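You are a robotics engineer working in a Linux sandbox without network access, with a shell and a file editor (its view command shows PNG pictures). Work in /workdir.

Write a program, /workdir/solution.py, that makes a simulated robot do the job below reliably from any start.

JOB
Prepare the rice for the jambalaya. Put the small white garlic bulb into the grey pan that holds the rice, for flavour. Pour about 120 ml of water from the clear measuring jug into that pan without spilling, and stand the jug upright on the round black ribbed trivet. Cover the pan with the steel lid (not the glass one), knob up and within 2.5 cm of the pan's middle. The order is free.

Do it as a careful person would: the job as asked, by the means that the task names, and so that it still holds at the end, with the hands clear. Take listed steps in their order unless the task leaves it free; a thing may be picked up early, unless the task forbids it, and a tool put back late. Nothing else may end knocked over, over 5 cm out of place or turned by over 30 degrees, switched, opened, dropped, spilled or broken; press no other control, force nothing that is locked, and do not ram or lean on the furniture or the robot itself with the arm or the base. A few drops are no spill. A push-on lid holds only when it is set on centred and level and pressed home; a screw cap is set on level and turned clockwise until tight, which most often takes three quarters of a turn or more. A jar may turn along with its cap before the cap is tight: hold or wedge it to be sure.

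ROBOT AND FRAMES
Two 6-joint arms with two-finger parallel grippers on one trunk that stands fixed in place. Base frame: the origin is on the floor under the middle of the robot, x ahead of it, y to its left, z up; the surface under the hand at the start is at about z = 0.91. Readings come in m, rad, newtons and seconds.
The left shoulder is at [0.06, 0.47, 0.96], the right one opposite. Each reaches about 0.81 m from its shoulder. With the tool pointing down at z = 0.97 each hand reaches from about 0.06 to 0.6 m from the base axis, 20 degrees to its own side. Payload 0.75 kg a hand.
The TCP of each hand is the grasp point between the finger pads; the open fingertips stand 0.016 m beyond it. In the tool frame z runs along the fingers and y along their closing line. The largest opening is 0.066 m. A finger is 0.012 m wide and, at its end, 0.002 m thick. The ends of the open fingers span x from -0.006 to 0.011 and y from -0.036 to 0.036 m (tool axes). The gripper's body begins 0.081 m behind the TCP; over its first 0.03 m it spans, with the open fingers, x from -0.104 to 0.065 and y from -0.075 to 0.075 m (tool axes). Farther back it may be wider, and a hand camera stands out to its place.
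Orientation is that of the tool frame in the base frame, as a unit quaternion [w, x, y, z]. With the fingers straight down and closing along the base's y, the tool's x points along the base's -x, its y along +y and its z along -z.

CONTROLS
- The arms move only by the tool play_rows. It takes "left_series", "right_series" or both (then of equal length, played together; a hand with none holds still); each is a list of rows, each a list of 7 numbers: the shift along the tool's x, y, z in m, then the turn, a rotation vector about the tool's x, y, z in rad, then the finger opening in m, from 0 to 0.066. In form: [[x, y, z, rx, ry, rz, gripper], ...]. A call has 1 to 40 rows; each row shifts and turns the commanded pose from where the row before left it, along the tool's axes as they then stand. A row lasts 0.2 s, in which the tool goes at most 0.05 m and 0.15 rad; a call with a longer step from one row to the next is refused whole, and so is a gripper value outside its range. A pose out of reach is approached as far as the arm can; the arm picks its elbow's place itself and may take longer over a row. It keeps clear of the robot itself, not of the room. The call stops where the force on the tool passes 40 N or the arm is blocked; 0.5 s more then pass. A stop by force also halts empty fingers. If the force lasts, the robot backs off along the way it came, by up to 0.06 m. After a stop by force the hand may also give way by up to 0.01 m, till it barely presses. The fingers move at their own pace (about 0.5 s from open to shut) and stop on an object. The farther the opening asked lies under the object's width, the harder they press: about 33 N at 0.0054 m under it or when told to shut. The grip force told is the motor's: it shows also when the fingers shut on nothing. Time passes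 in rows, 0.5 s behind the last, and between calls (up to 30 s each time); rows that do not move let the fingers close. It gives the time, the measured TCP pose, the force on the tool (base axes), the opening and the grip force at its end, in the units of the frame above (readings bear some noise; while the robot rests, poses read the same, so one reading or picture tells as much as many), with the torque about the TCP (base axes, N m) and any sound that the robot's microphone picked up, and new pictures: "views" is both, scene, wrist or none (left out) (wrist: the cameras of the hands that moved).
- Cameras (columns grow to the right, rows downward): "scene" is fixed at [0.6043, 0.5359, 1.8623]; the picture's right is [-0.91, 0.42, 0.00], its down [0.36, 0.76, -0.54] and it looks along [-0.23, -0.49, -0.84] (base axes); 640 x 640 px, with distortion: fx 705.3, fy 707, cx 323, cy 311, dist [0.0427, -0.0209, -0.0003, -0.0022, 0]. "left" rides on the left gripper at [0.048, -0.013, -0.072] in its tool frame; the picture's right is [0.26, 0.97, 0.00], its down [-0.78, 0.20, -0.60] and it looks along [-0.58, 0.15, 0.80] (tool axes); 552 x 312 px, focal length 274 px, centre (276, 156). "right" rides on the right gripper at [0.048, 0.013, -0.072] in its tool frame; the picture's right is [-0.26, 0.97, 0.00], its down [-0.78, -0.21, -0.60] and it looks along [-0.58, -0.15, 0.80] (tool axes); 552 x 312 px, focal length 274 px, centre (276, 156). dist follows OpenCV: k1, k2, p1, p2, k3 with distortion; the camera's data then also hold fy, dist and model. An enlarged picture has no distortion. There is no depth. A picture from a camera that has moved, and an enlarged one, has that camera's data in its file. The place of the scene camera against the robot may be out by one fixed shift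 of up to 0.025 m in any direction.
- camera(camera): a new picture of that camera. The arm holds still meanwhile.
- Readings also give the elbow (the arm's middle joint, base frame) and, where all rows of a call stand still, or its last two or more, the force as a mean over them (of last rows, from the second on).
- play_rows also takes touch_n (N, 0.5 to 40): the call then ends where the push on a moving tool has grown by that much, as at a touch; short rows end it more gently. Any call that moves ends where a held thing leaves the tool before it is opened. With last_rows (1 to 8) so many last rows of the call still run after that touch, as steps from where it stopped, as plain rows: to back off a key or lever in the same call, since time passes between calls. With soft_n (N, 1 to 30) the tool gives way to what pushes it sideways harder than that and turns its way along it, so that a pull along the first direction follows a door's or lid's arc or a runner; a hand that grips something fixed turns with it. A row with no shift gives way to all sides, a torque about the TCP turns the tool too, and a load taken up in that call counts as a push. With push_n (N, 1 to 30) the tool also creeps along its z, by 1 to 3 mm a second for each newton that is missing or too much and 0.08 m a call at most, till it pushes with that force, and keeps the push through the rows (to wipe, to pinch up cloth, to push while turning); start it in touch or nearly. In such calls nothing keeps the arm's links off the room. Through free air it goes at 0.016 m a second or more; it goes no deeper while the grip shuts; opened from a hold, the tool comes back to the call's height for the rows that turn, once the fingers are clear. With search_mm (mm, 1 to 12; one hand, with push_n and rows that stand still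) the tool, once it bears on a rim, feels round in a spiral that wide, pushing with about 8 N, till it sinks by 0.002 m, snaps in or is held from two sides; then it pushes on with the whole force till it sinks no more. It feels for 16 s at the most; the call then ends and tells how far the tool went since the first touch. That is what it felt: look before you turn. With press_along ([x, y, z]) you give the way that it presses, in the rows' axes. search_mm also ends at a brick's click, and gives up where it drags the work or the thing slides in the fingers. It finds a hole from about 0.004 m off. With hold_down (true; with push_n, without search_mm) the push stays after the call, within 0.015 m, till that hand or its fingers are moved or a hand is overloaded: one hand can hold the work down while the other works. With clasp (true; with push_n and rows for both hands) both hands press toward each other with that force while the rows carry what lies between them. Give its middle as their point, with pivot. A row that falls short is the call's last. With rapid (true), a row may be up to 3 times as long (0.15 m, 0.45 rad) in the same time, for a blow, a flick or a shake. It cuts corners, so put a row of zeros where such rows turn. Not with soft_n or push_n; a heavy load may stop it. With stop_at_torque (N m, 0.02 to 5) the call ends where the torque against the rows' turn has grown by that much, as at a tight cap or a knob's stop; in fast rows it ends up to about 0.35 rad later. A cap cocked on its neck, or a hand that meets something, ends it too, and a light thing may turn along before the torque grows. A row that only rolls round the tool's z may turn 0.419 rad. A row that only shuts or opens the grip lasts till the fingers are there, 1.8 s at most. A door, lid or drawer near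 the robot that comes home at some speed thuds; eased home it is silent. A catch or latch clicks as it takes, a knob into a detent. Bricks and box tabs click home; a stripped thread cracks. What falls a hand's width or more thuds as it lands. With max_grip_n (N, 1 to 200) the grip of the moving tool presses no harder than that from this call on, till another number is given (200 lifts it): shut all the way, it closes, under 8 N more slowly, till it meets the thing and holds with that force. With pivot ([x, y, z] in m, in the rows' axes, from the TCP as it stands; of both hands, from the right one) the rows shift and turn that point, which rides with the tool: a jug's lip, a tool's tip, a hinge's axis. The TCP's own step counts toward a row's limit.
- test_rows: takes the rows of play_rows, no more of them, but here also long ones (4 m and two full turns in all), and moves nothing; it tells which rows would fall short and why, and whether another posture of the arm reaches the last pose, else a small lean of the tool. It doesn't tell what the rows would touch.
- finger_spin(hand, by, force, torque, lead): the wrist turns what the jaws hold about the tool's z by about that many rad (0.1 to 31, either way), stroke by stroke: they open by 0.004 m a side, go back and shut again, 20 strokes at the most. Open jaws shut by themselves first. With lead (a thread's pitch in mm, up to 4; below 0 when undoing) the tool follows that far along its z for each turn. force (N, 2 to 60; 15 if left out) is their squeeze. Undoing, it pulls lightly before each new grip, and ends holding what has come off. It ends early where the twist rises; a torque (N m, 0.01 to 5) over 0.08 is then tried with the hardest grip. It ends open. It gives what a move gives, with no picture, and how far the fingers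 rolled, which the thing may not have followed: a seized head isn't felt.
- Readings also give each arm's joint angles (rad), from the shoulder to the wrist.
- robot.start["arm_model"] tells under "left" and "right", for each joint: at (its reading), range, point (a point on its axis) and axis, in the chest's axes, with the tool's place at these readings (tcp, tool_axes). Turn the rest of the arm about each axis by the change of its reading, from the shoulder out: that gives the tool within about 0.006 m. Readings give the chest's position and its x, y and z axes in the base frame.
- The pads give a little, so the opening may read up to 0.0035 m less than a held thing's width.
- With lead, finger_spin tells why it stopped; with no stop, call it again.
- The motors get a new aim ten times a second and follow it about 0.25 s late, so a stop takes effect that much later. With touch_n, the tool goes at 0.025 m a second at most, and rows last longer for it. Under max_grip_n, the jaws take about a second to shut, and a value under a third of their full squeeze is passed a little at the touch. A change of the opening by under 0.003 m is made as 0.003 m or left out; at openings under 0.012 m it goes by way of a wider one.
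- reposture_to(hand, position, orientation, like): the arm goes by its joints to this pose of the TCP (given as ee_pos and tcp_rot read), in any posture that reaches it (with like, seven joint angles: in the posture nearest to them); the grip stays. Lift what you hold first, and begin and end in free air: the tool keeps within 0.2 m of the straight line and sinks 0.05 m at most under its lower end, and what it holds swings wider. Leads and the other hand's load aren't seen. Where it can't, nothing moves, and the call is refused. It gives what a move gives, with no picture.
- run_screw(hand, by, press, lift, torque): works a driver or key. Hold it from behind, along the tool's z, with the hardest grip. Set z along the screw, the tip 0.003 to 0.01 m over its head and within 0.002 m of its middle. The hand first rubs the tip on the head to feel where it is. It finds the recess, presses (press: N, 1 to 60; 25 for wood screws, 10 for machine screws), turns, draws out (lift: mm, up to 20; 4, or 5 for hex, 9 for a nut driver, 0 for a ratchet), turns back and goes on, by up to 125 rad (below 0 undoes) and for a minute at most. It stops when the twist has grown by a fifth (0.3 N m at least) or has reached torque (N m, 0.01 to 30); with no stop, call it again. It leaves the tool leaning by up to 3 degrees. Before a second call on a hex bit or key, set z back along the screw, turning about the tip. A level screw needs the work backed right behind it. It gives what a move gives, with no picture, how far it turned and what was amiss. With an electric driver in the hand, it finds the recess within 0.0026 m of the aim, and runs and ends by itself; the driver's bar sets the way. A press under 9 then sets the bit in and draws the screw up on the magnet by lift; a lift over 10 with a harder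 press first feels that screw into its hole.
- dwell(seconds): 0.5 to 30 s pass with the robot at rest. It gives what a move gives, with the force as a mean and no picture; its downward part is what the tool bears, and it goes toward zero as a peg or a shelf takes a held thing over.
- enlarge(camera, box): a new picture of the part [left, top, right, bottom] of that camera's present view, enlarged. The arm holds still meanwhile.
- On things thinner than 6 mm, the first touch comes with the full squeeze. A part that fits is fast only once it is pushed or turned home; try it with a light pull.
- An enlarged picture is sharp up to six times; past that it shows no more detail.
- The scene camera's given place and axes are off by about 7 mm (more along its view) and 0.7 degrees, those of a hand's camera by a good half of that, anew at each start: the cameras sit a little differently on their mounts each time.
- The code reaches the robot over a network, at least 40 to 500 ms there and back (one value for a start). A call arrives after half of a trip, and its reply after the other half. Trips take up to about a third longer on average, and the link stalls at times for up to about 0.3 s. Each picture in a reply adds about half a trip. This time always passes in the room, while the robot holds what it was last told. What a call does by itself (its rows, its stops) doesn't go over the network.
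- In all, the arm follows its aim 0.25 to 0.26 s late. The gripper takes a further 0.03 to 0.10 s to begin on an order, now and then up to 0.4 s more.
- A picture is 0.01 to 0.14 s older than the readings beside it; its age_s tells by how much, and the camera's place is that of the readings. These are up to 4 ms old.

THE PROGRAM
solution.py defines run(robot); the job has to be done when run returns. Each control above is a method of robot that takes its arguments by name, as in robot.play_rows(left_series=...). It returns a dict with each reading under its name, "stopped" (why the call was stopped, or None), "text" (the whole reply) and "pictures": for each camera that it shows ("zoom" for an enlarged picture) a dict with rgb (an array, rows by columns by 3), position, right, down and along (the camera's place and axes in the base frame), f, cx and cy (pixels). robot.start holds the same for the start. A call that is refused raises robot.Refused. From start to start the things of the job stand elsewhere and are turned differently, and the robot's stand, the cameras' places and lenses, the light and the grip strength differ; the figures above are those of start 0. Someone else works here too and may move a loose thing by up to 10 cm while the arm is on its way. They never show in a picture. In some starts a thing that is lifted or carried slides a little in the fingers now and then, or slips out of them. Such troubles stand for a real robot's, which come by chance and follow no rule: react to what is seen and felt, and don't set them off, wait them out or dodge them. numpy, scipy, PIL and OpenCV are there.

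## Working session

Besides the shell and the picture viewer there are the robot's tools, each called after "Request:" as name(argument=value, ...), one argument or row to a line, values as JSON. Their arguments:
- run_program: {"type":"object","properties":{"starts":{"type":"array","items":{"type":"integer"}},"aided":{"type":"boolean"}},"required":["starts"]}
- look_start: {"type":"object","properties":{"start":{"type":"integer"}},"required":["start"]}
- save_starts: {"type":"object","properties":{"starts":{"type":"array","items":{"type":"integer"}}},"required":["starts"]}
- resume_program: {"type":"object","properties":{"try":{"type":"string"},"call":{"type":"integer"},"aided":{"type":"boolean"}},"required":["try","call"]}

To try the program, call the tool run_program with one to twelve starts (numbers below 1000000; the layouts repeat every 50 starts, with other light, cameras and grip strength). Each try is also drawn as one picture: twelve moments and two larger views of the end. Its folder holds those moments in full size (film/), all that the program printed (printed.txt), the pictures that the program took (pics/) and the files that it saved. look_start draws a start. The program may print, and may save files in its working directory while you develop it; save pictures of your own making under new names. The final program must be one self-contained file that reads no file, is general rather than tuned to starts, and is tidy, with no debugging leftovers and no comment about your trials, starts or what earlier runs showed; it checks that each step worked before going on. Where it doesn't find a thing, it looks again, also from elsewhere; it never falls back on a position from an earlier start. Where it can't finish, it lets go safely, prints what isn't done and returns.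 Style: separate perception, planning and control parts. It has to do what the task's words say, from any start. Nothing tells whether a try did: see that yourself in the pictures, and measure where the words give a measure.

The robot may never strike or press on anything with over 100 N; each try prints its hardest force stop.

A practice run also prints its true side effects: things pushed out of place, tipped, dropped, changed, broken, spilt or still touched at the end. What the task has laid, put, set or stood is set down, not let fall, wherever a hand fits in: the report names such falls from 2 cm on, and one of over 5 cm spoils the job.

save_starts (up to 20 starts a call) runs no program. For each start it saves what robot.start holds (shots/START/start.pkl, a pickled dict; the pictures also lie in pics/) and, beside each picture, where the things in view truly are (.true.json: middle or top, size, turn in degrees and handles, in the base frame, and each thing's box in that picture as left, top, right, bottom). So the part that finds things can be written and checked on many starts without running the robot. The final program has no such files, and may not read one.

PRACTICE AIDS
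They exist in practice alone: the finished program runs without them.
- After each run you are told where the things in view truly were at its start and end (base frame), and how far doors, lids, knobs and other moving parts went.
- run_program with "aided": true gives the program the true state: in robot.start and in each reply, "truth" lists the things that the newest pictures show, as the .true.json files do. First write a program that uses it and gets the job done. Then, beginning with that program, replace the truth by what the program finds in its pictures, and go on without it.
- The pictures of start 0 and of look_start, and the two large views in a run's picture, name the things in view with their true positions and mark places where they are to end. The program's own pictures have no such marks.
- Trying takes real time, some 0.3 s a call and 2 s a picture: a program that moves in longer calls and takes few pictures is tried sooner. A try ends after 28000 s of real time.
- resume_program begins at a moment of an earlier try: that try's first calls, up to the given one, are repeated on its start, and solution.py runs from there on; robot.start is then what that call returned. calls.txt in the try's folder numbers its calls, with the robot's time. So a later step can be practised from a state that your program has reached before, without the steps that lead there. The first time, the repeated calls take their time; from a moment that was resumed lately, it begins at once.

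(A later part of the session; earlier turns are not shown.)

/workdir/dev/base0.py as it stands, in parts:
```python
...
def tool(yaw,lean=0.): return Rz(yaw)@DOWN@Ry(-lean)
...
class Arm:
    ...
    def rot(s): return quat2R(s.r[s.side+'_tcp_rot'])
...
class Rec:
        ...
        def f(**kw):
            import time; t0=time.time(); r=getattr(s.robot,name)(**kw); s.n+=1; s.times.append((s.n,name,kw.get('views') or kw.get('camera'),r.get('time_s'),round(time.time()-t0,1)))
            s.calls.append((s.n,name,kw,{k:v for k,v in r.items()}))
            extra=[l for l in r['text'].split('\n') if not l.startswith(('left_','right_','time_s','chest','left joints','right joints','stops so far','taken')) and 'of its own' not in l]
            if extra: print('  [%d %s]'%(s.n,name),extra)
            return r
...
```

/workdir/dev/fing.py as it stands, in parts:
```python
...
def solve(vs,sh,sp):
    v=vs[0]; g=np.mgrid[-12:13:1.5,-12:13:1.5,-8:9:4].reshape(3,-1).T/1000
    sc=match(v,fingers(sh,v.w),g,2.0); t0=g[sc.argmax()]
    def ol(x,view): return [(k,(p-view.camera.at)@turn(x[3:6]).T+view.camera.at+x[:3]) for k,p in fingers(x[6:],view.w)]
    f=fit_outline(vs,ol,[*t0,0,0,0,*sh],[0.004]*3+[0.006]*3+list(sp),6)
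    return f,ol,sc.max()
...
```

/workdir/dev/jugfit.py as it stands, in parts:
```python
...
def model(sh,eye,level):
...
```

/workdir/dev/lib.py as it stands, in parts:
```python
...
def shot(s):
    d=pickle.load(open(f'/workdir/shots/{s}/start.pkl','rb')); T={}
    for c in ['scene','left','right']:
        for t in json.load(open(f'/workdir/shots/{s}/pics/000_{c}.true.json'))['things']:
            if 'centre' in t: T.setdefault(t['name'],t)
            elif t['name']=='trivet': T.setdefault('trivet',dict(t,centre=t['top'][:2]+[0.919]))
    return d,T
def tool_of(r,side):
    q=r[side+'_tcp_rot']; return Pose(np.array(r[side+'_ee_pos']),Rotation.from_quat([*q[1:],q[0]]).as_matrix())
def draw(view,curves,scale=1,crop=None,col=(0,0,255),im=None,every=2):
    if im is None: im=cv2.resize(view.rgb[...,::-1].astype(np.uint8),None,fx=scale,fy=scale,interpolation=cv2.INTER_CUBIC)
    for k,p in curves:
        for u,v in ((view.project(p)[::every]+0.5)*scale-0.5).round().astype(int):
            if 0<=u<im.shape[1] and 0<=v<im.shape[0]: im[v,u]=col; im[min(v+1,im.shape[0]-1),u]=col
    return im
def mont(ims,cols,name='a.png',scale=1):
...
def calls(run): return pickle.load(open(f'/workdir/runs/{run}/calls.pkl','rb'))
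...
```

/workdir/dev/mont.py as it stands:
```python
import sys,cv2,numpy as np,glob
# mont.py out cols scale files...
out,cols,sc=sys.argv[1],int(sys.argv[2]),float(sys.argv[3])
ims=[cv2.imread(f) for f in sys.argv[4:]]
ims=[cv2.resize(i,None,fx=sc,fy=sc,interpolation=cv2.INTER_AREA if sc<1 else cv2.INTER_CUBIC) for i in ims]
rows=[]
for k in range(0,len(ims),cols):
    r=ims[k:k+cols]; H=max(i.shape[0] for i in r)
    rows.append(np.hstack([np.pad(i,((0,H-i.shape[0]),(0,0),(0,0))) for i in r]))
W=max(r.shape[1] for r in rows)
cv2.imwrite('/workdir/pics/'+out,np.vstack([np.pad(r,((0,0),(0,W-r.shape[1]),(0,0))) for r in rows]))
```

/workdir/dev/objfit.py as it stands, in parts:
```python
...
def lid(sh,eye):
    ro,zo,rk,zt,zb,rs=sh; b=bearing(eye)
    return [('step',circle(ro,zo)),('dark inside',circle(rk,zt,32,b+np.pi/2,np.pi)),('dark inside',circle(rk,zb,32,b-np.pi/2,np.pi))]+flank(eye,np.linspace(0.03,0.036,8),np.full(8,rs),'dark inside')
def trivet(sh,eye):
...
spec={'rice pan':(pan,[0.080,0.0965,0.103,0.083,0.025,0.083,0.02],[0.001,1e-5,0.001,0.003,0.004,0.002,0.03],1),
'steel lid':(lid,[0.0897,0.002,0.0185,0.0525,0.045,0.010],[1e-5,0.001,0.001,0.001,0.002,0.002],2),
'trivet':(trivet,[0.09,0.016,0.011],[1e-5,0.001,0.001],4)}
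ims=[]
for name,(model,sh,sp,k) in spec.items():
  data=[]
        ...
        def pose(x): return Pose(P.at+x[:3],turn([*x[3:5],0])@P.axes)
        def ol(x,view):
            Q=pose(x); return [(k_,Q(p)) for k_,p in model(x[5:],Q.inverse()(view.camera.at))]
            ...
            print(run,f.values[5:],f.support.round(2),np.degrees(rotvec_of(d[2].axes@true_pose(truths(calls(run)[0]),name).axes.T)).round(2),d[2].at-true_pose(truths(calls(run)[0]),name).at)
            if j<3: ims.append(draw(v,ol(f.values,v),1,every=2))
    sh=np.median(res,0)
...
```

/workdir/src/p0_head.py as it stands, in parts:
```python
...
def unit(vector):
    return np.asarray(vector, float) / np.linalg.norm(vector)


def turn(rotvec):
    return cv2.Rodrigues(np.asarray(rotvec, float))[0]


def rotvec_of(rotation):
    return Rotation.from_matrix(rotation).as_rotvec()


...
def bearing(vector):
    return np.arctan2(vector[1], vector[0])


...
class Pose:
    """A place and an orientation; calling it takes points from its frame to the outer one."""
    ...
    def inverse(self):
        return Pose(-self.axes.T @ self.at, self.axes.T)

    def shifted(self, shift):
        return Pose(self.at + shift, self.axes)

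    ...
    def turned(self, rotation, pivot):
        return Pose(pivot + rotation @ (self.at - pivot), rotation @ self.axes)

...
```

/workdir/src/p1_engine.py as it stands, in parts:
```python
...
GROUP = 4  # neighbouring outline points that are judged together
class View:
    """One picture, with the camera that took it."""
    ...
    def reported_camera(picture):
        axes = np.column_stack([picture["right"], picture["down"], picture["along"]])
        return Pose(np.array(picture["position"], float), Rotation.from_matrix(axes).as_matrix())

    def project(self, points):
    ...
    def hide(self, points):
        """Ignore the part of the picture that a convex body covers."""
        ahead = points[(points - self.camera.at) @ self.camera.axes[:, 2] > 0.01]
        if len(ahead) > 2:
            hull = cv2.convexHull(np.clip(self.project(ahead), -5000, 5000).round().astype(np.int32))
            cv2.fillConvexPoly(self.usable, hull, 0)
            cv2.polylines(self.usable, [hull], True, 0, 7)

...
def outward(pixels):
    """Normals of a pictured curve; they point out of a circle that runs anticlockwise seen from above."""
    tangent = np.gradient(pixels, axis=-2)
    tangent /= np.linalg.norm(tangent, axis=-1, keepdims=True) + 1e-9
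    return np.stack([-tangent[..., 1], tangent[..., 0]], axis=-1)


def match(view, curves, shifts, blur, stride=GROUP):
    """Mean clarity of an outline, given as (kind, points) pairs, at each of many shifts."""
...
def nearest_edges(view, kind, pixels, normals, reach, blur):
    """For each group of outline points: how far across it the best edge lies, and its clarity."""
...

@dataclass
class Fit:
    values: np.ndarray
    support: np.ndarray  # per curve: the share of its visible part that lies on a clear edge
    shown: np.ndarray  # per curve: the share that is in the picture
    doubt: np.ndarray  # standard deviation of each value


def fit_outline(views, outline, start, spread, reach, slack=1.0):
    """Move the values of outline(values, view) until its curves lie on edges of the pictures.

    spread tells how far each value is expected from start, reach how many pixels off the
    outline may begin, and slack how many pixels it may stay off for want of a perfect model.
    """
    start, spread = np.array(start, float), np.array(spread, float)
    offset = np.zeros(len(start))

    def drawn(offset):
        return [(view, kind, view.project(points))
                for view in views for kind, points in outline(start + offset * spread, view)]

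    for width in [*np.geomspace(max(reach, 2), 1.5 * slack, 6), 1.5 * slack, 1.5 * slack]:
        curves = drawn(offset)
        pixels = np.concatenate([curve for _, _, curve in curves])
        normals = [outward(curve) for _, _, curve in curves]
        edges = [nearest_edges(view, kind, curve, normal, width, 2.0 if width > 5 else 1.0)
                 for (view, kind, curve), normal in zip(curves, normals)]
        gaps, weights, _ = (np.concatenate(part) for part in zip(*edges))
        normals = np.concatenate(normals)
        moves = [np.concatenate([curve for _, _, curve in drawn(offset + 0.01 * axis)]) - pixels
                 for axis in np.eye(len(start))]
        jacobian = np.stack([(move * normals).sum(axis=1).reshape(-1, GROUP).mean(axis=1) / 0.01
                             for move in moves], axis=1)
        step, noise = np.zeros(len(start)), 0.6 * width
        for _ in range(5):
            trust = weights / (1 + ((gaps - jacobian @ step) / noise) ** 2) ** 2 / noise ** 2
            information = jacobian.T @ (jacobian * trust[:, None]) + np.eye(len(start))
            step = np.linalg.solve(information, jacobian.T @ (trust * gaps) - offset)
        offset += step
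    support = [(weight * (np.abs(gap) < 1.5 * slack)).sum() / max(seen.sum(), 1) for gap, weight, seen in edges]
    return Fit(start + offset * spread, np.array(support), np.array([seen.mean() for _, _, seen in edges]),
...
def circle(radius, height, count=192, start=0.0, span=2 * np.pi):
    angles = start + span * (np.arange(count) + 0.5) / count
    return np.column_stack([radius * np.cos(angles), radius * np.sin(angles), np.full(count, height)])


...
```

View /workdir/pics/a.png

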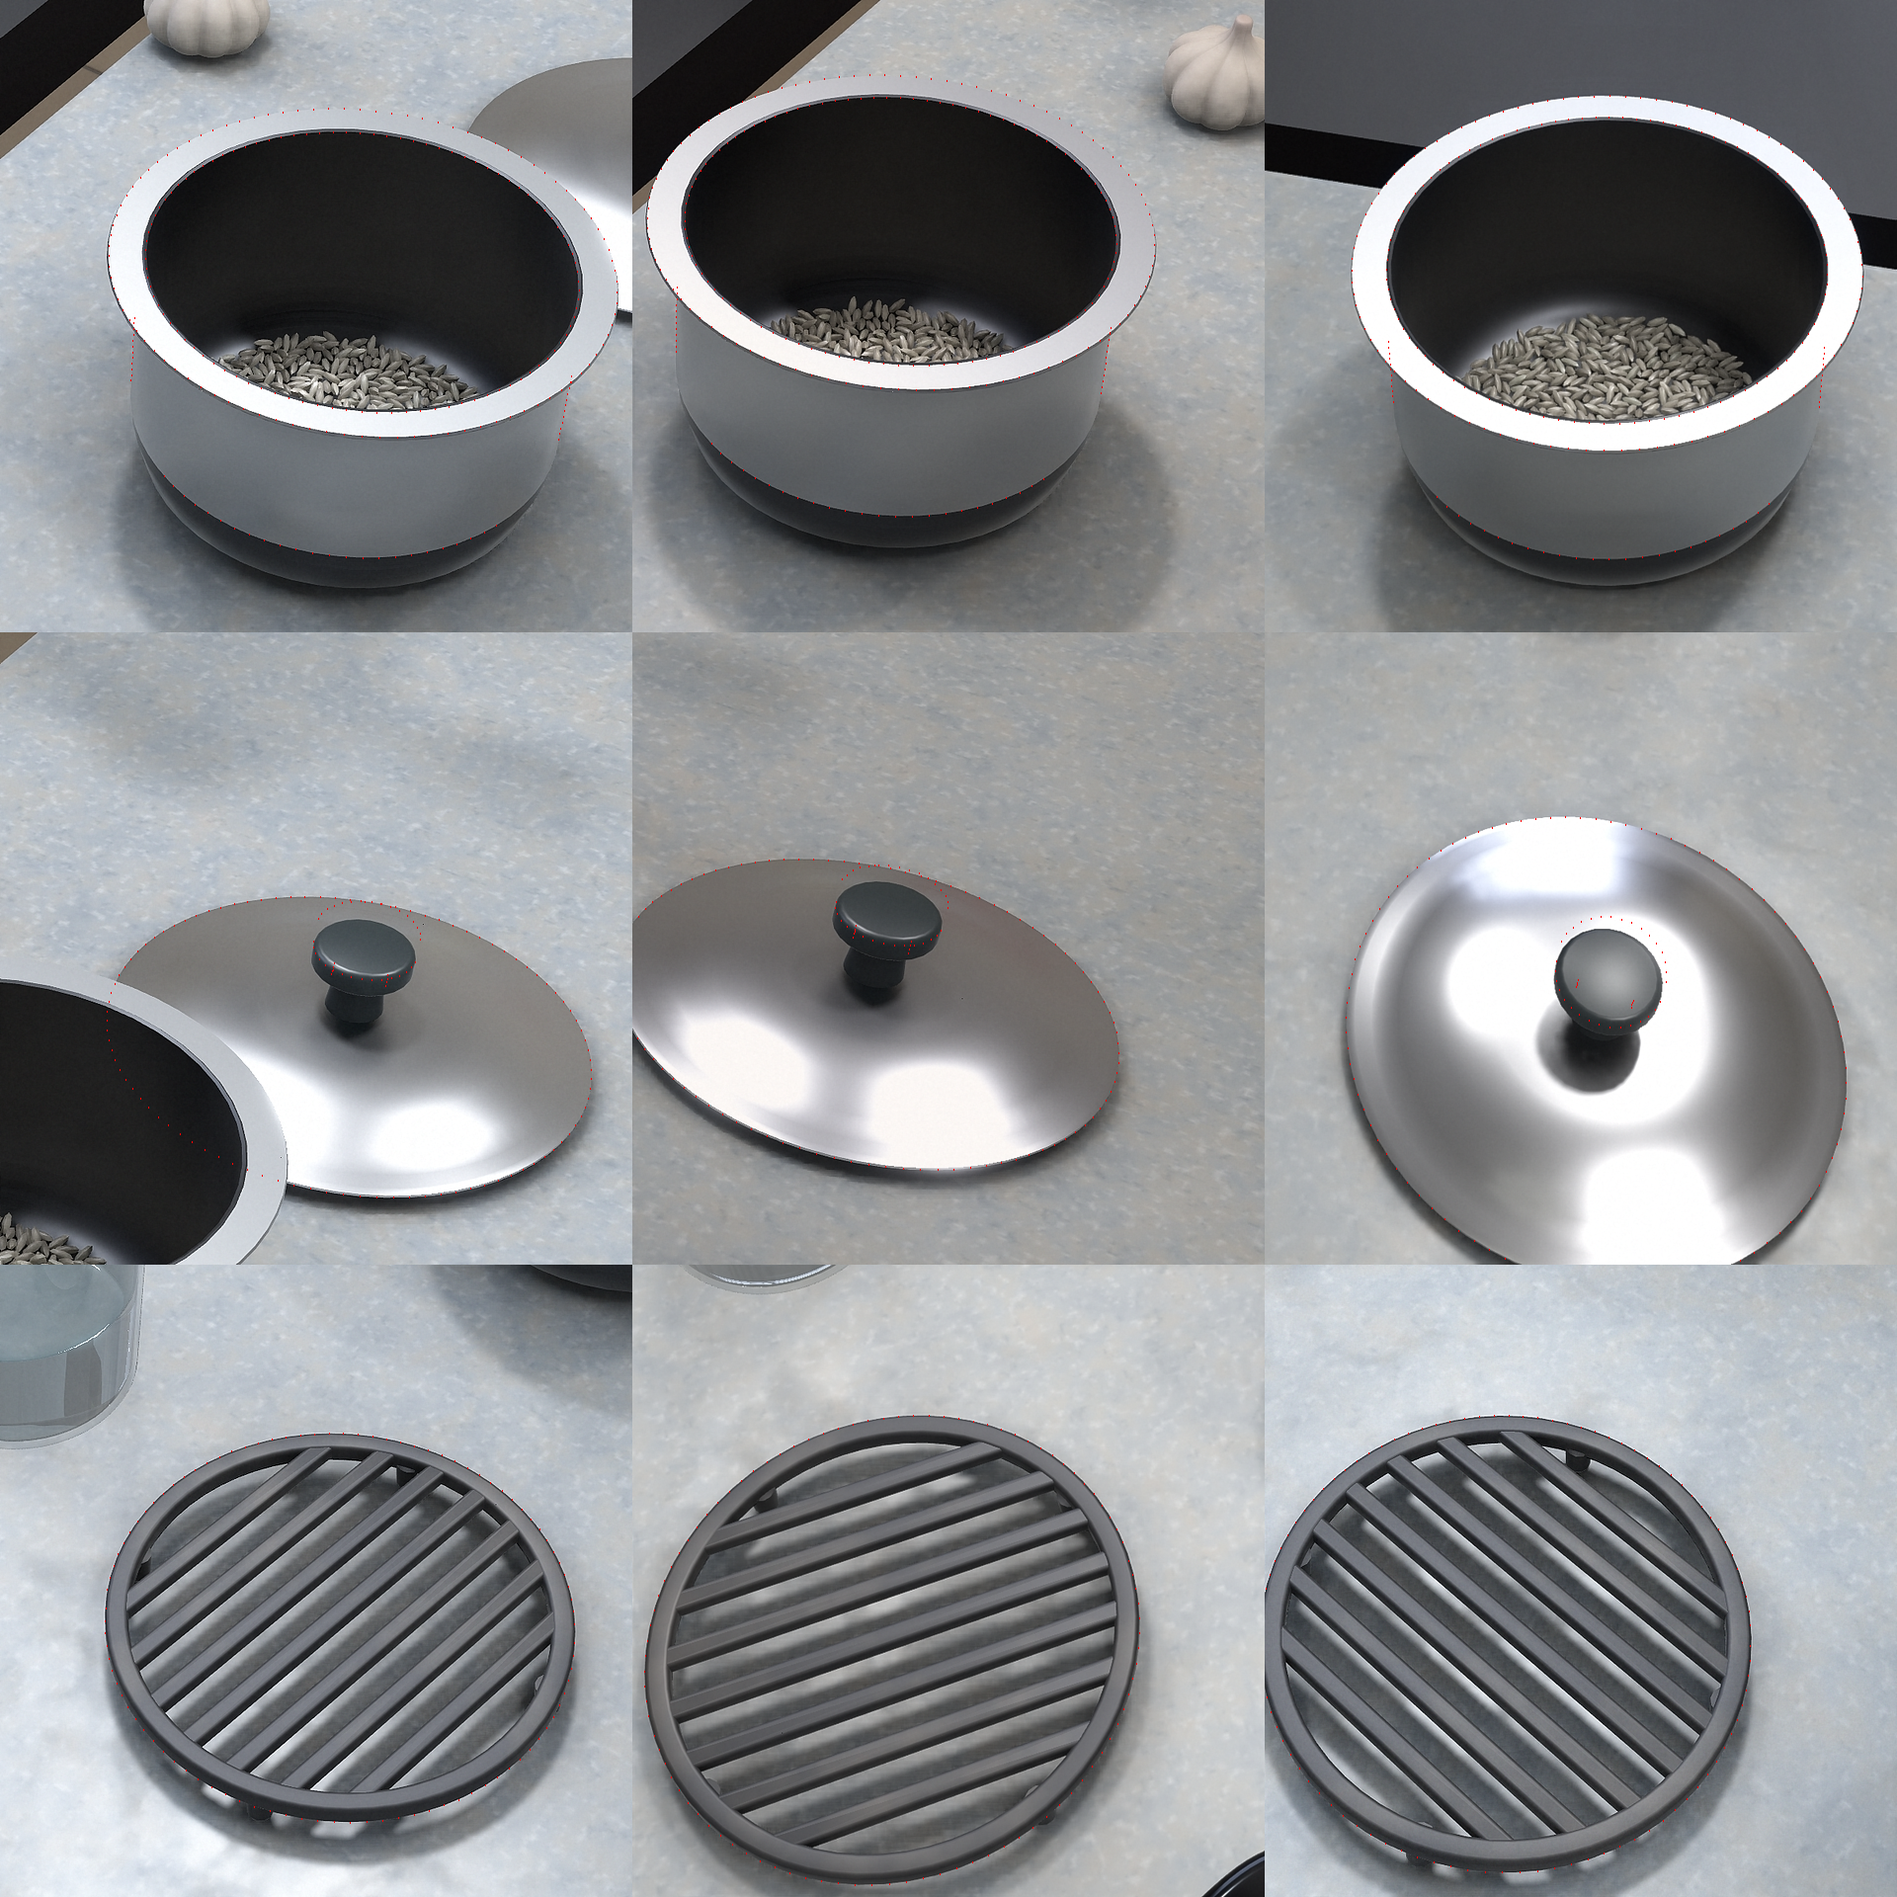

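```bash
cd /workdir && python - <<'E'
s=open('dev/objfit.py').read()
s=s.replace("[0.0897,0.002,0.0185,0.0525,0.045,0.010],[1e-5,0.001,0.001,0.001,0.002,0.002]","[0.091,0.010,0.0185,0.0525,0.045,0.010],[1e-5,0.002,0.001,1e-5,0.002,0.002]").replace("np.linspace(0.03,0.036,8)","np.linspace(0.026,0.031,8)")
s=s.replace("for name,(model,sh,sp,k) in spec.items():","for name,(model,sh,sp,k) in list(spec.items())[1:2]:").replace("if j<3: ims.append(draw(v,ol(f.values,v),1,every=2))","u=v.project(d[2]([0,0,0.04])).astype(int)*3; ims.append(draw(v,ol(f.values,v),3,every=1)[u[1]-250:u[1]+250,u[0]-250:u[0]+250])")
open('dev/objfit.py','w').write(s)
E
python dev/objfit.py
```

```text
007_start2 [0.091  0.0087 0.0185 0.0525 0.0449 0.0104] [0.73 0.83 0.63 0.8  0.83] [ 0.32 -0.56  0.  ] [ 0.0191 -0.0017 -0.0154]
007_start6 [0.091  0.0087 0.0184 0.0525 0.0448 0.0105] [0.93 0.8  0.63 0.82 0.82] [-0.1   0.19 -0.  ] [-0.0229 -0.0094 -0.0108]
007_start7 [0.091  0.0091 0.0186 0.0525 0.0456 0.0104] [0.88 0.93 0.58 0.   0.  ] [ 0.12  0.16 -0.  ] [ 0.0197  0.0087 -0.0028]
007_start10 [0.091  0.009  0.0186 0.0525 0.0454 0.0104] [0.9  0.75 0.52 0.   0.  ] [-0.28 -0.5   0.  ] [ 0.0072 -0.0229 -0.0107]
007_start24 [0.091  0.0086 0.0184 0.0525 0.0448 0.0104] [0.94 0.83 0.63 0.83 0.84] [-0.62  0.95  0.  ] [-0.0087 -0.034  -0.0115]
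007_start33 [0.091  0.0091 0.0186 0.0525 0.0453 0.0104] [0.92 0.92 0.67 0.   0.  ] [-0.65  0.37  0.  ] [-0.0024  0.009  -0.0009]
steel lid [0.091  0.0088 0.0185 0.0525 0.0451 0.0104]
```

View /workdir/pics/a.png

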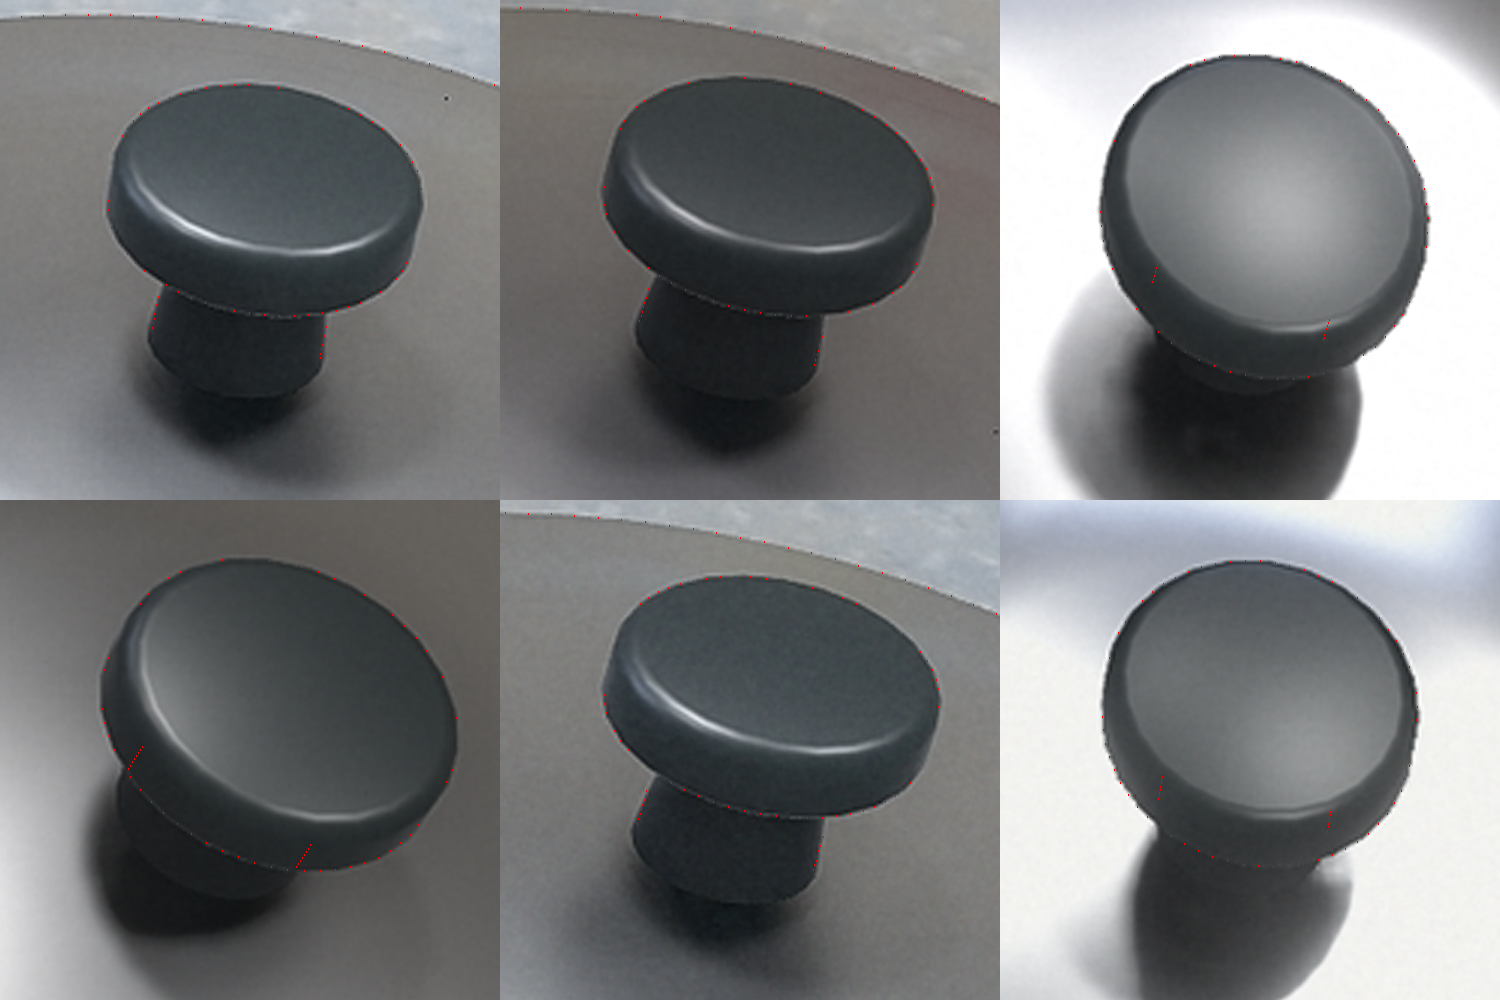

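```bash
cd /workdir && ls runs/010_start4/pics runs/009_start4/pics runs/011_start3/pics runs/005_start0/pics | grep -E 'png|:' | tr '\n' ' '; python dev/mont.py a.png 3 1 runs/010_start4/pics/0[0-9][1-9]_right.png $(ls runs/010_start4/pics/*_left.png | sed -n '2p;8p;12p;$p') runs/005_start0/pics/0[0-9][1-9]_right.png
```

```text
runs/005_start0/pics: 000_left.png 000_right.png 000_scene.png 002_right.png 002_scene.png 003_zoom.png 004_zoom.png 005_zoom.png 009_right.png 009_scene.png 010_zoom.png 011_zoom.png 012_zoom.png 015_right.png 015_scene.png 016_zoom.png 017_zoom.png 018_zoom.png runs/009_start4/pics: 000_left.png 000_right.png 000_scene.png 002_zoom.png 006_right.png 007_right.png 007_scene.png 009_scene.png 010_right.png 010_scene.png 011_left.png 014_scene.png 016_zoom.png 018_left.png 020_zoom.png 021_left.png 024_zoom.png 025_left.png 027_zoom.png 028_left.png 031_zoom.png 032_left.png 034_zoom.png 035_left.png 038_zoom.png 039_left.png 041_zoom.png 042_left.png 045_zoom.png 046_left.png 047_right.png 047_scene.png 048_zoom.png 049_left.png runs/010_start4/pics: 000_left.png 000_right.png 000_scene.png 002_zoom.png 006_right.png 007_right.png 007_scene.png 009_scene.png 010_right.png 010_scene.png 011_left.png 014_scene.png 018_zoom.png 019_left.png 022_zoom.png 023_left.png 025_zoom.png 026_left.png 029_zoom.png 030_left.png 032_zoom.png 033_left.png 036_zoom.png 037_left.png 039_zoom.png 040_left.png 043_zoom.png 044_left.png 046_zoom.png 047_left.png 050_zoom.png 051_left.png 053_zoom.png 054_left.png 055_right.png 055_scene.png 056_zoom.png 057_left.png runs/011_start3/pics: 000_left.png 000_right.png 000_scene.png 001_zoom.png 002_zoom.png 003_scene.png 004_left.png 009_right.png 010_zoom.png 
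```

View /workdir/pics/a.png

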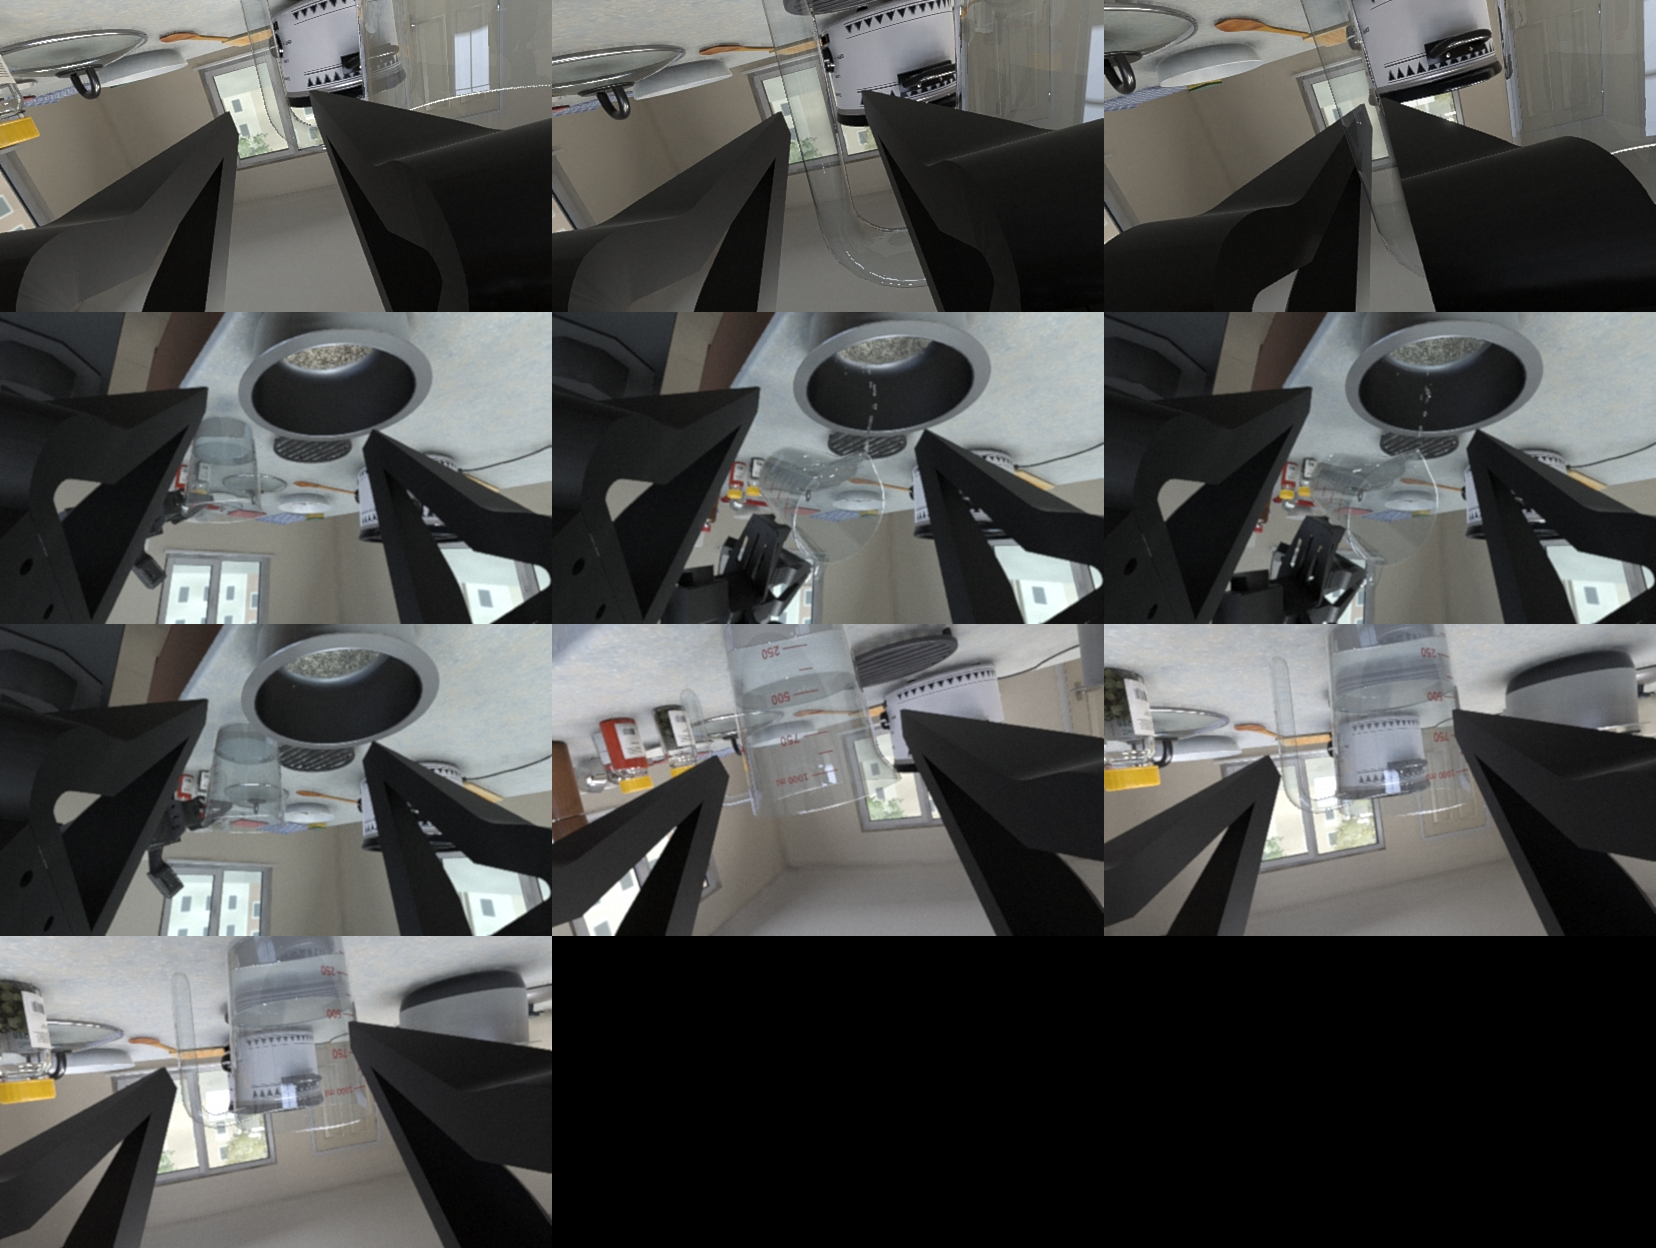

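```bash
cd /workdir && cat > dev/pnp.py <<'E'
exec(open('/workdir/dev/lib.py').read())
from scipy.optimize import least_squares
def hull(t):
    n=t['name']; c=np.array(t['centre'],float); z0,z1=t['foot_top_z']; c[2]=z0; r=t['size'][0]/2
    if t.get('tilt',0)>1: return None
    if n=='rice pan': p=np.vstack([circle(0.0965,0.104,48),circle(0.084,0.025,48),circle(0.065,0,48)])
    elif n=='steel lid': p=np.vstack([circle(0.09,0.0088,48),circle(0.08,0,48),circle(0.0186,0.054,16)])
    elif n=='garlic bulb': p=np.vstack([circle(0.027,0.018,24),circle(0.018,0.002,24),circle(0.018,0.034,24),circle(0.003,0.051,8)])
    elif n in('trivet','oregano jar','paprika jar','salt shaker') or (n=='lid' and r<0.025): p=np.vstack([circle(r,0,32),circle(r,z1-z0,32)])
    elif n=='onion': p=np.array([[np.cos(a)*np.cos(b),np.sin(a)*np.cos(b),np.sin(b)] for a in np.arange(0,6.28,.4) for b in np.arange(-1.5,1.6,.3)])*0.036+[0,0,0.036]
    elif n=='glass lid': return None
    else: return None
    return p+c
def pnp(pic,things,tool):
    v=View(pic); C0=v.camera; obs=[]
    for t in things:
        if 'box' in t and 'centre' in t:
            h=hull(t)
            if h is not None and ((h-C0.at)@C0.axes[:,2]).min()>0.04 and -150<min(t['box']) and max(t['box'])<700: obs.append((h,np.array(t['box'],float),t['name']))
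    if len(obs)<2: return None
    def res(x):
        v.camera=C0.turned(turn(x[3:]),tool.at).shifted(x[:3]); o=[]
        for h,b,_ in obs: u=v.project(h); o+=list(np.r_[u.min(0),u.max(0)]+0.5-b)
        return np.r_[o,x[:3]/0.02,x[3:]/0.1]
    s=least_squares(res,np.zeros(6),loss='soft_l1',x_scale=[.01]*3+[.03]*3); J=s.jac
    return s.x,np.sqrt(np.diag(np.linalg.inv(J.T@J))),np.sqrt(np.mean(s.fun[:-6]**2)),len(obs)
if __name__=='__main__':
  for run in ['012_start21','012_start3','010_start4','011_start3','011_start9','008_start54','006_start51']:
    st,C=calls(run); print(run); last=st
    for n,name,kw,r in [(0,'start',{},st)]+C:
        if 'left_ee_pos' in r: last=r
        for side in('left','right'):
            if side in r.get('pictures',{}):
                import os
                T=tool_of(last,side); things=None
                for f in glob.glob(f'runs/{run}/pics/*_{side}.json'):
                    j=json.load(open(f))
                things=[t for t in r['truth']]
                if len(r['pictures'])>1: continue
                o=pnp(r['pictures'][side],things,T)
                if o: print(' ',n,side,'q',np.round(last[side+'_joint angles'],1)[[0,1,3,4,5,6]],'dt',(o[0][:3]*1000).round(0),'+-',(o[1][:3]*1000).round(0),'rot(tool axes)',np.degrees(T.axes.T@o[0][3:]).round(1),'rms %.1f n %d'%o[2:])
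  for s in range(14):
    d,T=shot(s)
    for side in('right',):
        t=tool_of(d,side); o=pnp(d['pictures'][side],json.load(open(f'shots/{s}/pics/000_{side}.true.json'))['things'],t)
        if o: print(s,side,'dt',(o[0][:3]*1000).round(0),'+-',(o[1][:3]*1000).round(0),'rot(tool axes)',np.degrees(t.axes.T@o[0][3:]).round(1),'rms %.1f n %d'%o[2:])
E
python dev/pnp.py
```

```text
012_start21
012_start3
010_start4
011_start3
011_start9
008_start54
006_start51
0 right dt [-211.  -52.  -11.] +- [15. 20. 23.] rot(tool axes) [  9.2 -20.  -23.6] rms 18.1 n 5
1 right dt [-47. -22.  43.] +- [6. 7. 6.] rot(tool axes) [ -0.6  -1.5 -12.8] rms 11.3 n 5
2 right dt [-65. -21.  32.] +- [7. 8. 5.] rot(tool axes) [-6.7 -6.6 -2.4] rms 7.3 n 4
3 right dt [-30. -19.  29.] +- [9. 6. 5.] rot(tool axes) [-5.9 -3.6 -8.3] rms 10.2 n 5
4 right dt [-135.   34.   63.] +- [12. 36. 14.] rot(tool axes) [ 9.3 -5.6 -8.5] rms 14.7 n 4
5 right dt [-34.  22.  35.] +- [8. 8. 9.] rot(tool axes) [0.  2.9 1.9] rms 17.1 n 6
6 right dt [-12.  -4.  22.] +- [5. 5. 4.] rot(tool axes) [ 1.9 -1.2 -0.5] rms 7.8 n 5
7 right dt [-12.   4.   9.] +- [5. 5. 4.] rot(tool axes) [-0.9  0.2 -1.4] rms 7.4 n 5
8 right dt [-10.   6.  19.] +- [4. 4. 3.] rot(tool axes) [ 0.3 -0.2 -1.5] rms 7.2 n 5
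9 right dt [-23.  -6.  11.] +- [5. 4. 4.] rot(tool axes) [ 2.8 -4.6 -3.9] rms 23.6 n 5
10 right dt [-62. -71.  32.] +- [7. 4. 9.] rot(tool axes) [ -6.6  -3.9 -14.7] rms 13.9 n 5
11 right dt [-13.  -9.  -3.] +- [8. 5. 6.] rot(tool axes) [ 2.7 -6.2 -0.9] rms 6.4 n 6
12 right dt [-58. -10.  54.] +- [22. 13. 25.] rot(tool axes) [-5.9 -1.1 -7. ] rms 14.5 n 4
13 right dt [-118.  -49.    1.] +- [ 8. 11. 10.] rot(tool axes) [ -0.6 -11.6 -12.2] rms 13.1 n 5
```

```bash
cd /workdir
python - <<'E'
s=open('/workdir/src/p1_engine.py').read()
i=s.index('@dataclass\nclass Fit:')
s=s[:i]+'''@dataclass
class Sighting:
    pose: Pose
    support: float  # the share of the visible outline that lies on clear edges
    shown: float  # the share of the outline that is in the picture
    doubt: np.ndarray  # standard deviations of the shift and of the turn

    @property
    def merit(self):
        return self.support * min(1.0, self.shown / 0.6)


def fit_outline(view, curves, pose, spread, reach, slack=1.0):
    """Shift and turn a rigid outline, given in its own frame, until it lies on edges of the picture.

    spread tells how far it is expected from pose (three shifts, three turns), reach how many
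    pixels off it may begin, and slack how many it may stay off for want of a perfect model.
    """
    points = np.concatenate([curve for _, curve in curves])
    ends = np.cumsum([len(curve) for _, curve in curves])[:-1]
    pivot, spread, offset = pose(points.mean(axis=0)), np.asarray(spread, float), np.zeros(6)

    def placed(offset):
        return pose.turned(turn(offset[3:] * spread[3:]), pivot).shifted(offset[:3] * spread[:3])

    for width in [*np.geomspace(max(reach, 1.5 * slack), 1.5 * slack, 6), 1.5 * slack]:
        pixels = view.project(placed(offset)(points))
        parts = np.split(pixels, ends)
        normals = [outward(part) for part in parts]
        edges = [nearest_edges(view, kind, part, normal, width, 2.0 if width > 4 else 1.0)
                 for (kind, _), part, normal in zip(curves, parts, normals)]
        gaps, weights, seen = (np.concatenate(part) for part in zip(*edges))
        moves = np.stack([view.project(placed(offset + 0.01 * axis)(points)) - pixels for axis in np.eye(6)])
        jacobian = (moves * np.concatenate(normals)).sum(axis=2).reshape(6, -1, GROUP).mean(axis=2).T / 0.01
        step, noise = np.zeros(6), 0.6 * width
        for _ in range(5):
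            trust = weights / (1 + ((gaps - jacobian @ step) / noise) ** 2) ** 2 / noise ** 2
            information = jacobian.T @ (jacobian * trust[:, None]) + np.eye(6)
            step = np.linalg.solve(information, jacobian.T @ (trust * gaps) - offset)
        offset += step
    support = (weights * (np.abs(gaps) < 1.5 * slack)).sum() / max(seen.sum(), 1)
    return Sighting(placed(offset), support, seen.mean(), np.sqrt(np.diag(np.linalg.inv(information))) * spread)
'''
open('/workdir/src/p1_engine.py','w').write(s)
E
cat > src/p2_shapes.py <<'E'


# ======================================================================================
# Perception: the things of the job
# ======================================================================================
# Each outline is given in the thing's own frame (origin under its middle, z up) as seen
# from an eye in that frame. The jug's x points from its axis to its handle.

PAN_HEIGHT, PAN_MOUTH, PAN_FLANGE, PAN_FLOOR = 0.104, 0.0828, 0.0965, 0.007
LID_RADIUS, LID_EDGE, KNOB_RADIUS, KNOB_MIDDLE = 0.091, 0.0088, 0.0186, 0.049
TRIVET_RADIUS, TRIVET_HEIGHT = 0.09, 0.018
GARLIC_RADIUS, GARLIC_WAIST = 0.0268, 0.018
JUG_HEIGHT, JUG_FLOOR = 0.1445, 0.002
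JUG_LIP = np.array([-0.071, 0.0, JUG_HEIGHT])
JUG_MARKS = np.array([JUG_FLOOR, 0.0186, 0.0348, 0.0506, 0.0656, 0.0798, 0.0938, 0.1073, 0.1203])
ML_PER_MARK = 125


def circle(radius, height, count=192, middle=np.pi, span=2 * np.pi):
    angles = middle + span * ((np.arange(count) + 0.5) / count - 0.5)
    return np.column_stack([radius * np.cos(angles), radius * np.sin(angles), np.full(count, height)])


def line(a, b, count):
    return np.linspace(np.asarray(a, float), np.asarray(b, float), count)


def flanks(kind, eye, heights, radii):
    """The two side edges of a body of revolution."""
    slope = np.gradient(radii, heights)
    half = np.arccos(np.clip((radii + slope * (eye[2] - heights)) / np.hypot(eye[0], eye[1]), -1, 1))
    edges = []
    for side in (1, -1):
        angles = bearing(eye) + side * half
        edges.append((kind, np.column_stack([radii * np.cos(angles), radii * np.sin(angles), heights])[::side]))
    return edges


def steepness(eye, height):
    return np.arctan2(eye[2] - height, np.hypot(eye[0], eye[1]))


def pan_outline(eye):
    curves = [("dark inside", circle(PAN_MOUTH, PAN_HEIGHT)), ("step", circle(PAN_FLANGE, PAN_HEIGHT, 128))]
    if steepness(eye, 0.03) < rad(62):
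        curves.append(("step", circle(0.084, 0.0303, 48, bearing(eye), 1.8)))
    return curves


def knob_outline(eye):
    near = bearing(eye)
    curves = [("dark inside", circle(KNOB_RADIUS, 0.0525, 48, near + np.pi, np.pi))]
    if steepness(eye, 0.04) > rad(68):
        return curves + [("dark inside", circle(KNOB_RADIUS, 0.0452, 48, near, np.pi))]
    curves += [("dark inside", circle(KNOB_RADIUS, 0.0452, 16, near + side * 1.1, 0.9)) for side in (1, -1)]
    if steepness(eye, 0.04) < rad(42):
        curves += flanks("dark inside", eye, np.linspace(0.026, 0.031, 8), np.full(8, 0.0104))
    return curves


def lid_outline(eye):
    return [("step", circle(LID_RADIUS, LID_EDGE))] + knob_outline(eye)


def trivet_outline(eye):
    return [("dark inside", circle(TRIVET_RADIUS, 0.0155, 96, bearing(eye) + np.pi, np.pi)),
            ("dark inside", circle(TRIVET_RADIUS, 0.0114, 96, bearing(eye), np.pi))]


def garlic_outline(eye):
    """The edge of a squat ellipsoid, without the part where the stem sticks out."""
    size = np.array([GARLIC_RADIUS, GARLIC_RADIUS, GARLIC_WAIST + 0.001])
    sight = (eye - UP * GARLIC_WAIST) / size
    inset = 1 / max(np.linalg.norm(sight), 1.5)
    across = unit(np.cross(UP, sight + [1e-6, 0, 0]))
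    axes = np.column_stack([across, np.cross(unit(sight), across), unit(sight)])
    span = 2 * np.pi - (0.9 if steepness(eye, GARLIC_WAIST) < rad(55) else 0)
    ring = circle(np.sqrt(1 - inset ** 2), inset, 96, -np.pi / 2, span)
    return [("warm", ring @ axes.T * size + UP * GARLIC_WAIST)]


def handle_middle(height):
    return np.array([0.0928 + 0.04 * height, 0.0, height])


def jug_rim():
    rim = circle(1.0, JUG_HEIGHT, 224)
    rim[:, :2] *= (0.0592 + 0.0117 * np.exp(-(np.arctan2(rim[:, 1], -rim[:, 0]) / 0.3) ** 2))[:, None]
    return rim


def jug_body(eye):
    heights = np.linspace(0.012, 0.11, 48)
    return flanks("glass", eye, heights, 0.0508 + 0.0673 * heights) + [
        ("glass", circle(0.051, -0.0005, 48, bearing(eye), 2.0))]


def jug_handle(eye):
    across = np.cross(UP, unit((eye - handle_middle(0.08)) * [1, 1, 0]))
    size = np.array([0.0063, 0.0104, 0.0])
    edge = size ** 2 * across / np.linalg.norm(size * across)
    return [("glass", line(handle_middle(0.04), handle_middle(0.115), 40) + side * edge) for side in (1, -1)]


def jug_outline(eye):
    return [("glint", jug_rim())] + jug_body(eye) + jug_handle(eye)


def jug_without_heading(eye):
    return [("glint", circle(0.0592, JUG_HEIGHT))] + jug_body(eye)


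def water_edge(level, up=UP):
    """Where a water surface with this upward direction meets the jug's wall."""
    ring = circle(1.0, 0.0)
    dip = -(ring @ up) / up[2]
    radii = (0.0483 + 0.0673 * level) / (1 - 0.0673 * dip)
    return ring * radii[:, None] + UP * (level + radii * dip)[:, None]


def volume_at(level):
    return np.interp(level, JUG_MARKS, ML_PER_MARK * np.arange(len(JUG_MARKS)))


def level_of(volume):
    return np.interp(volume, ML_PER_MARK * np.arange(len(JUG_MARKS)), JUG_MARKS)


def finger_corners(opening, side, depth):
    """The four corners of a finger's section at this tool z."""
    back = 0.016 - depth
    inner, outer = opening / 2 + 0.0004, opening / 2 + 0.0024 + 0.42 * back
    return np.array([[0.008 + 0.21 * back, side * outer, depth], [0.008 + 0.21 * back, side * inner, depth],
                     [-0.0016 - 0.21 * back, side * inner, depth], [-0.0016 - 0.21 * back, side * outer, depth]])


def finger_outline(opening):
    curves = []
    for side in (1, -1):
        tip, root = finger_corners(opening, side, 0.016), finger_corners(opening, side, -0.008)
        for a, b, count in [(root[0], tip[0], 48), (tip[1], tip[2], 16), (tip[2], root[2], 32)]:
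            curves.append(("dark inside", line(a, b, count + 4)[2:-2][::side]))
    return curves
E
cat > dev/fing2.py <<'E'
exec(open('/workdir/dev/lib.py').read())
res=[];ims=[]
for s in range(0,30):
    d,T=shot(s)
    for side in('right','left'):
        p=d['pictures'][side]; v=View(p,tool_of(d,side).inverse()@View.reported_camera(p)); c=finger_outline(0.066)
        g=np.mgrid[-12:13:1.5,-12:13:1.5,-8:9:4].reshape(3,-1).T/1000
        t0=g[match(v,c,g,2.0).argmax()]
        f=fit_outline(v,c,Pose(t0,np.eye(3)),[0.005]*3+[0.007]*3,6)
        res.append([*f.pose.at*1000,*np.degrees(rotvec_of(f.pose.axes)),f.support,*f.doubt[:3]*1000])
        if s<3:
            for sd in(1,-1): v.hide(f.pose(np.vstack([finger_corners(0.066,sd,z) for z in(0.016,-0.045,-0.07)])))
            v.rgb[...,2]+=60*(1-v.usable); v.rgb=v.rgb.clip(0,255)
            ims.append(draw(v,[(k,f.pose(q)) for k,q in c],1,every=1))
res=np.array(res); print(res[::2].mean(0),res[1::2].mean(0),res.std(0),res[:,6].min(),sep='\n'); mont(ims,2,scale=1.5)
E
python dev/fing2.py
```

```text
[ 1.2974 -0.1773  0.1357  0.1339  0.0486 -0.019   0.8612  0.1067  0.1421  0.2879]
[-0.5472  0.4697  1.2014 -0.1262  0.0288  0.0782  0.8912  0.1099  0.1446  0.2875]
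[3.5445 2.6405 4.0392 0.1696 0.0975 0.2097 0.0414 0.0109 0.005  0.0254]
0.7297183787031812
```

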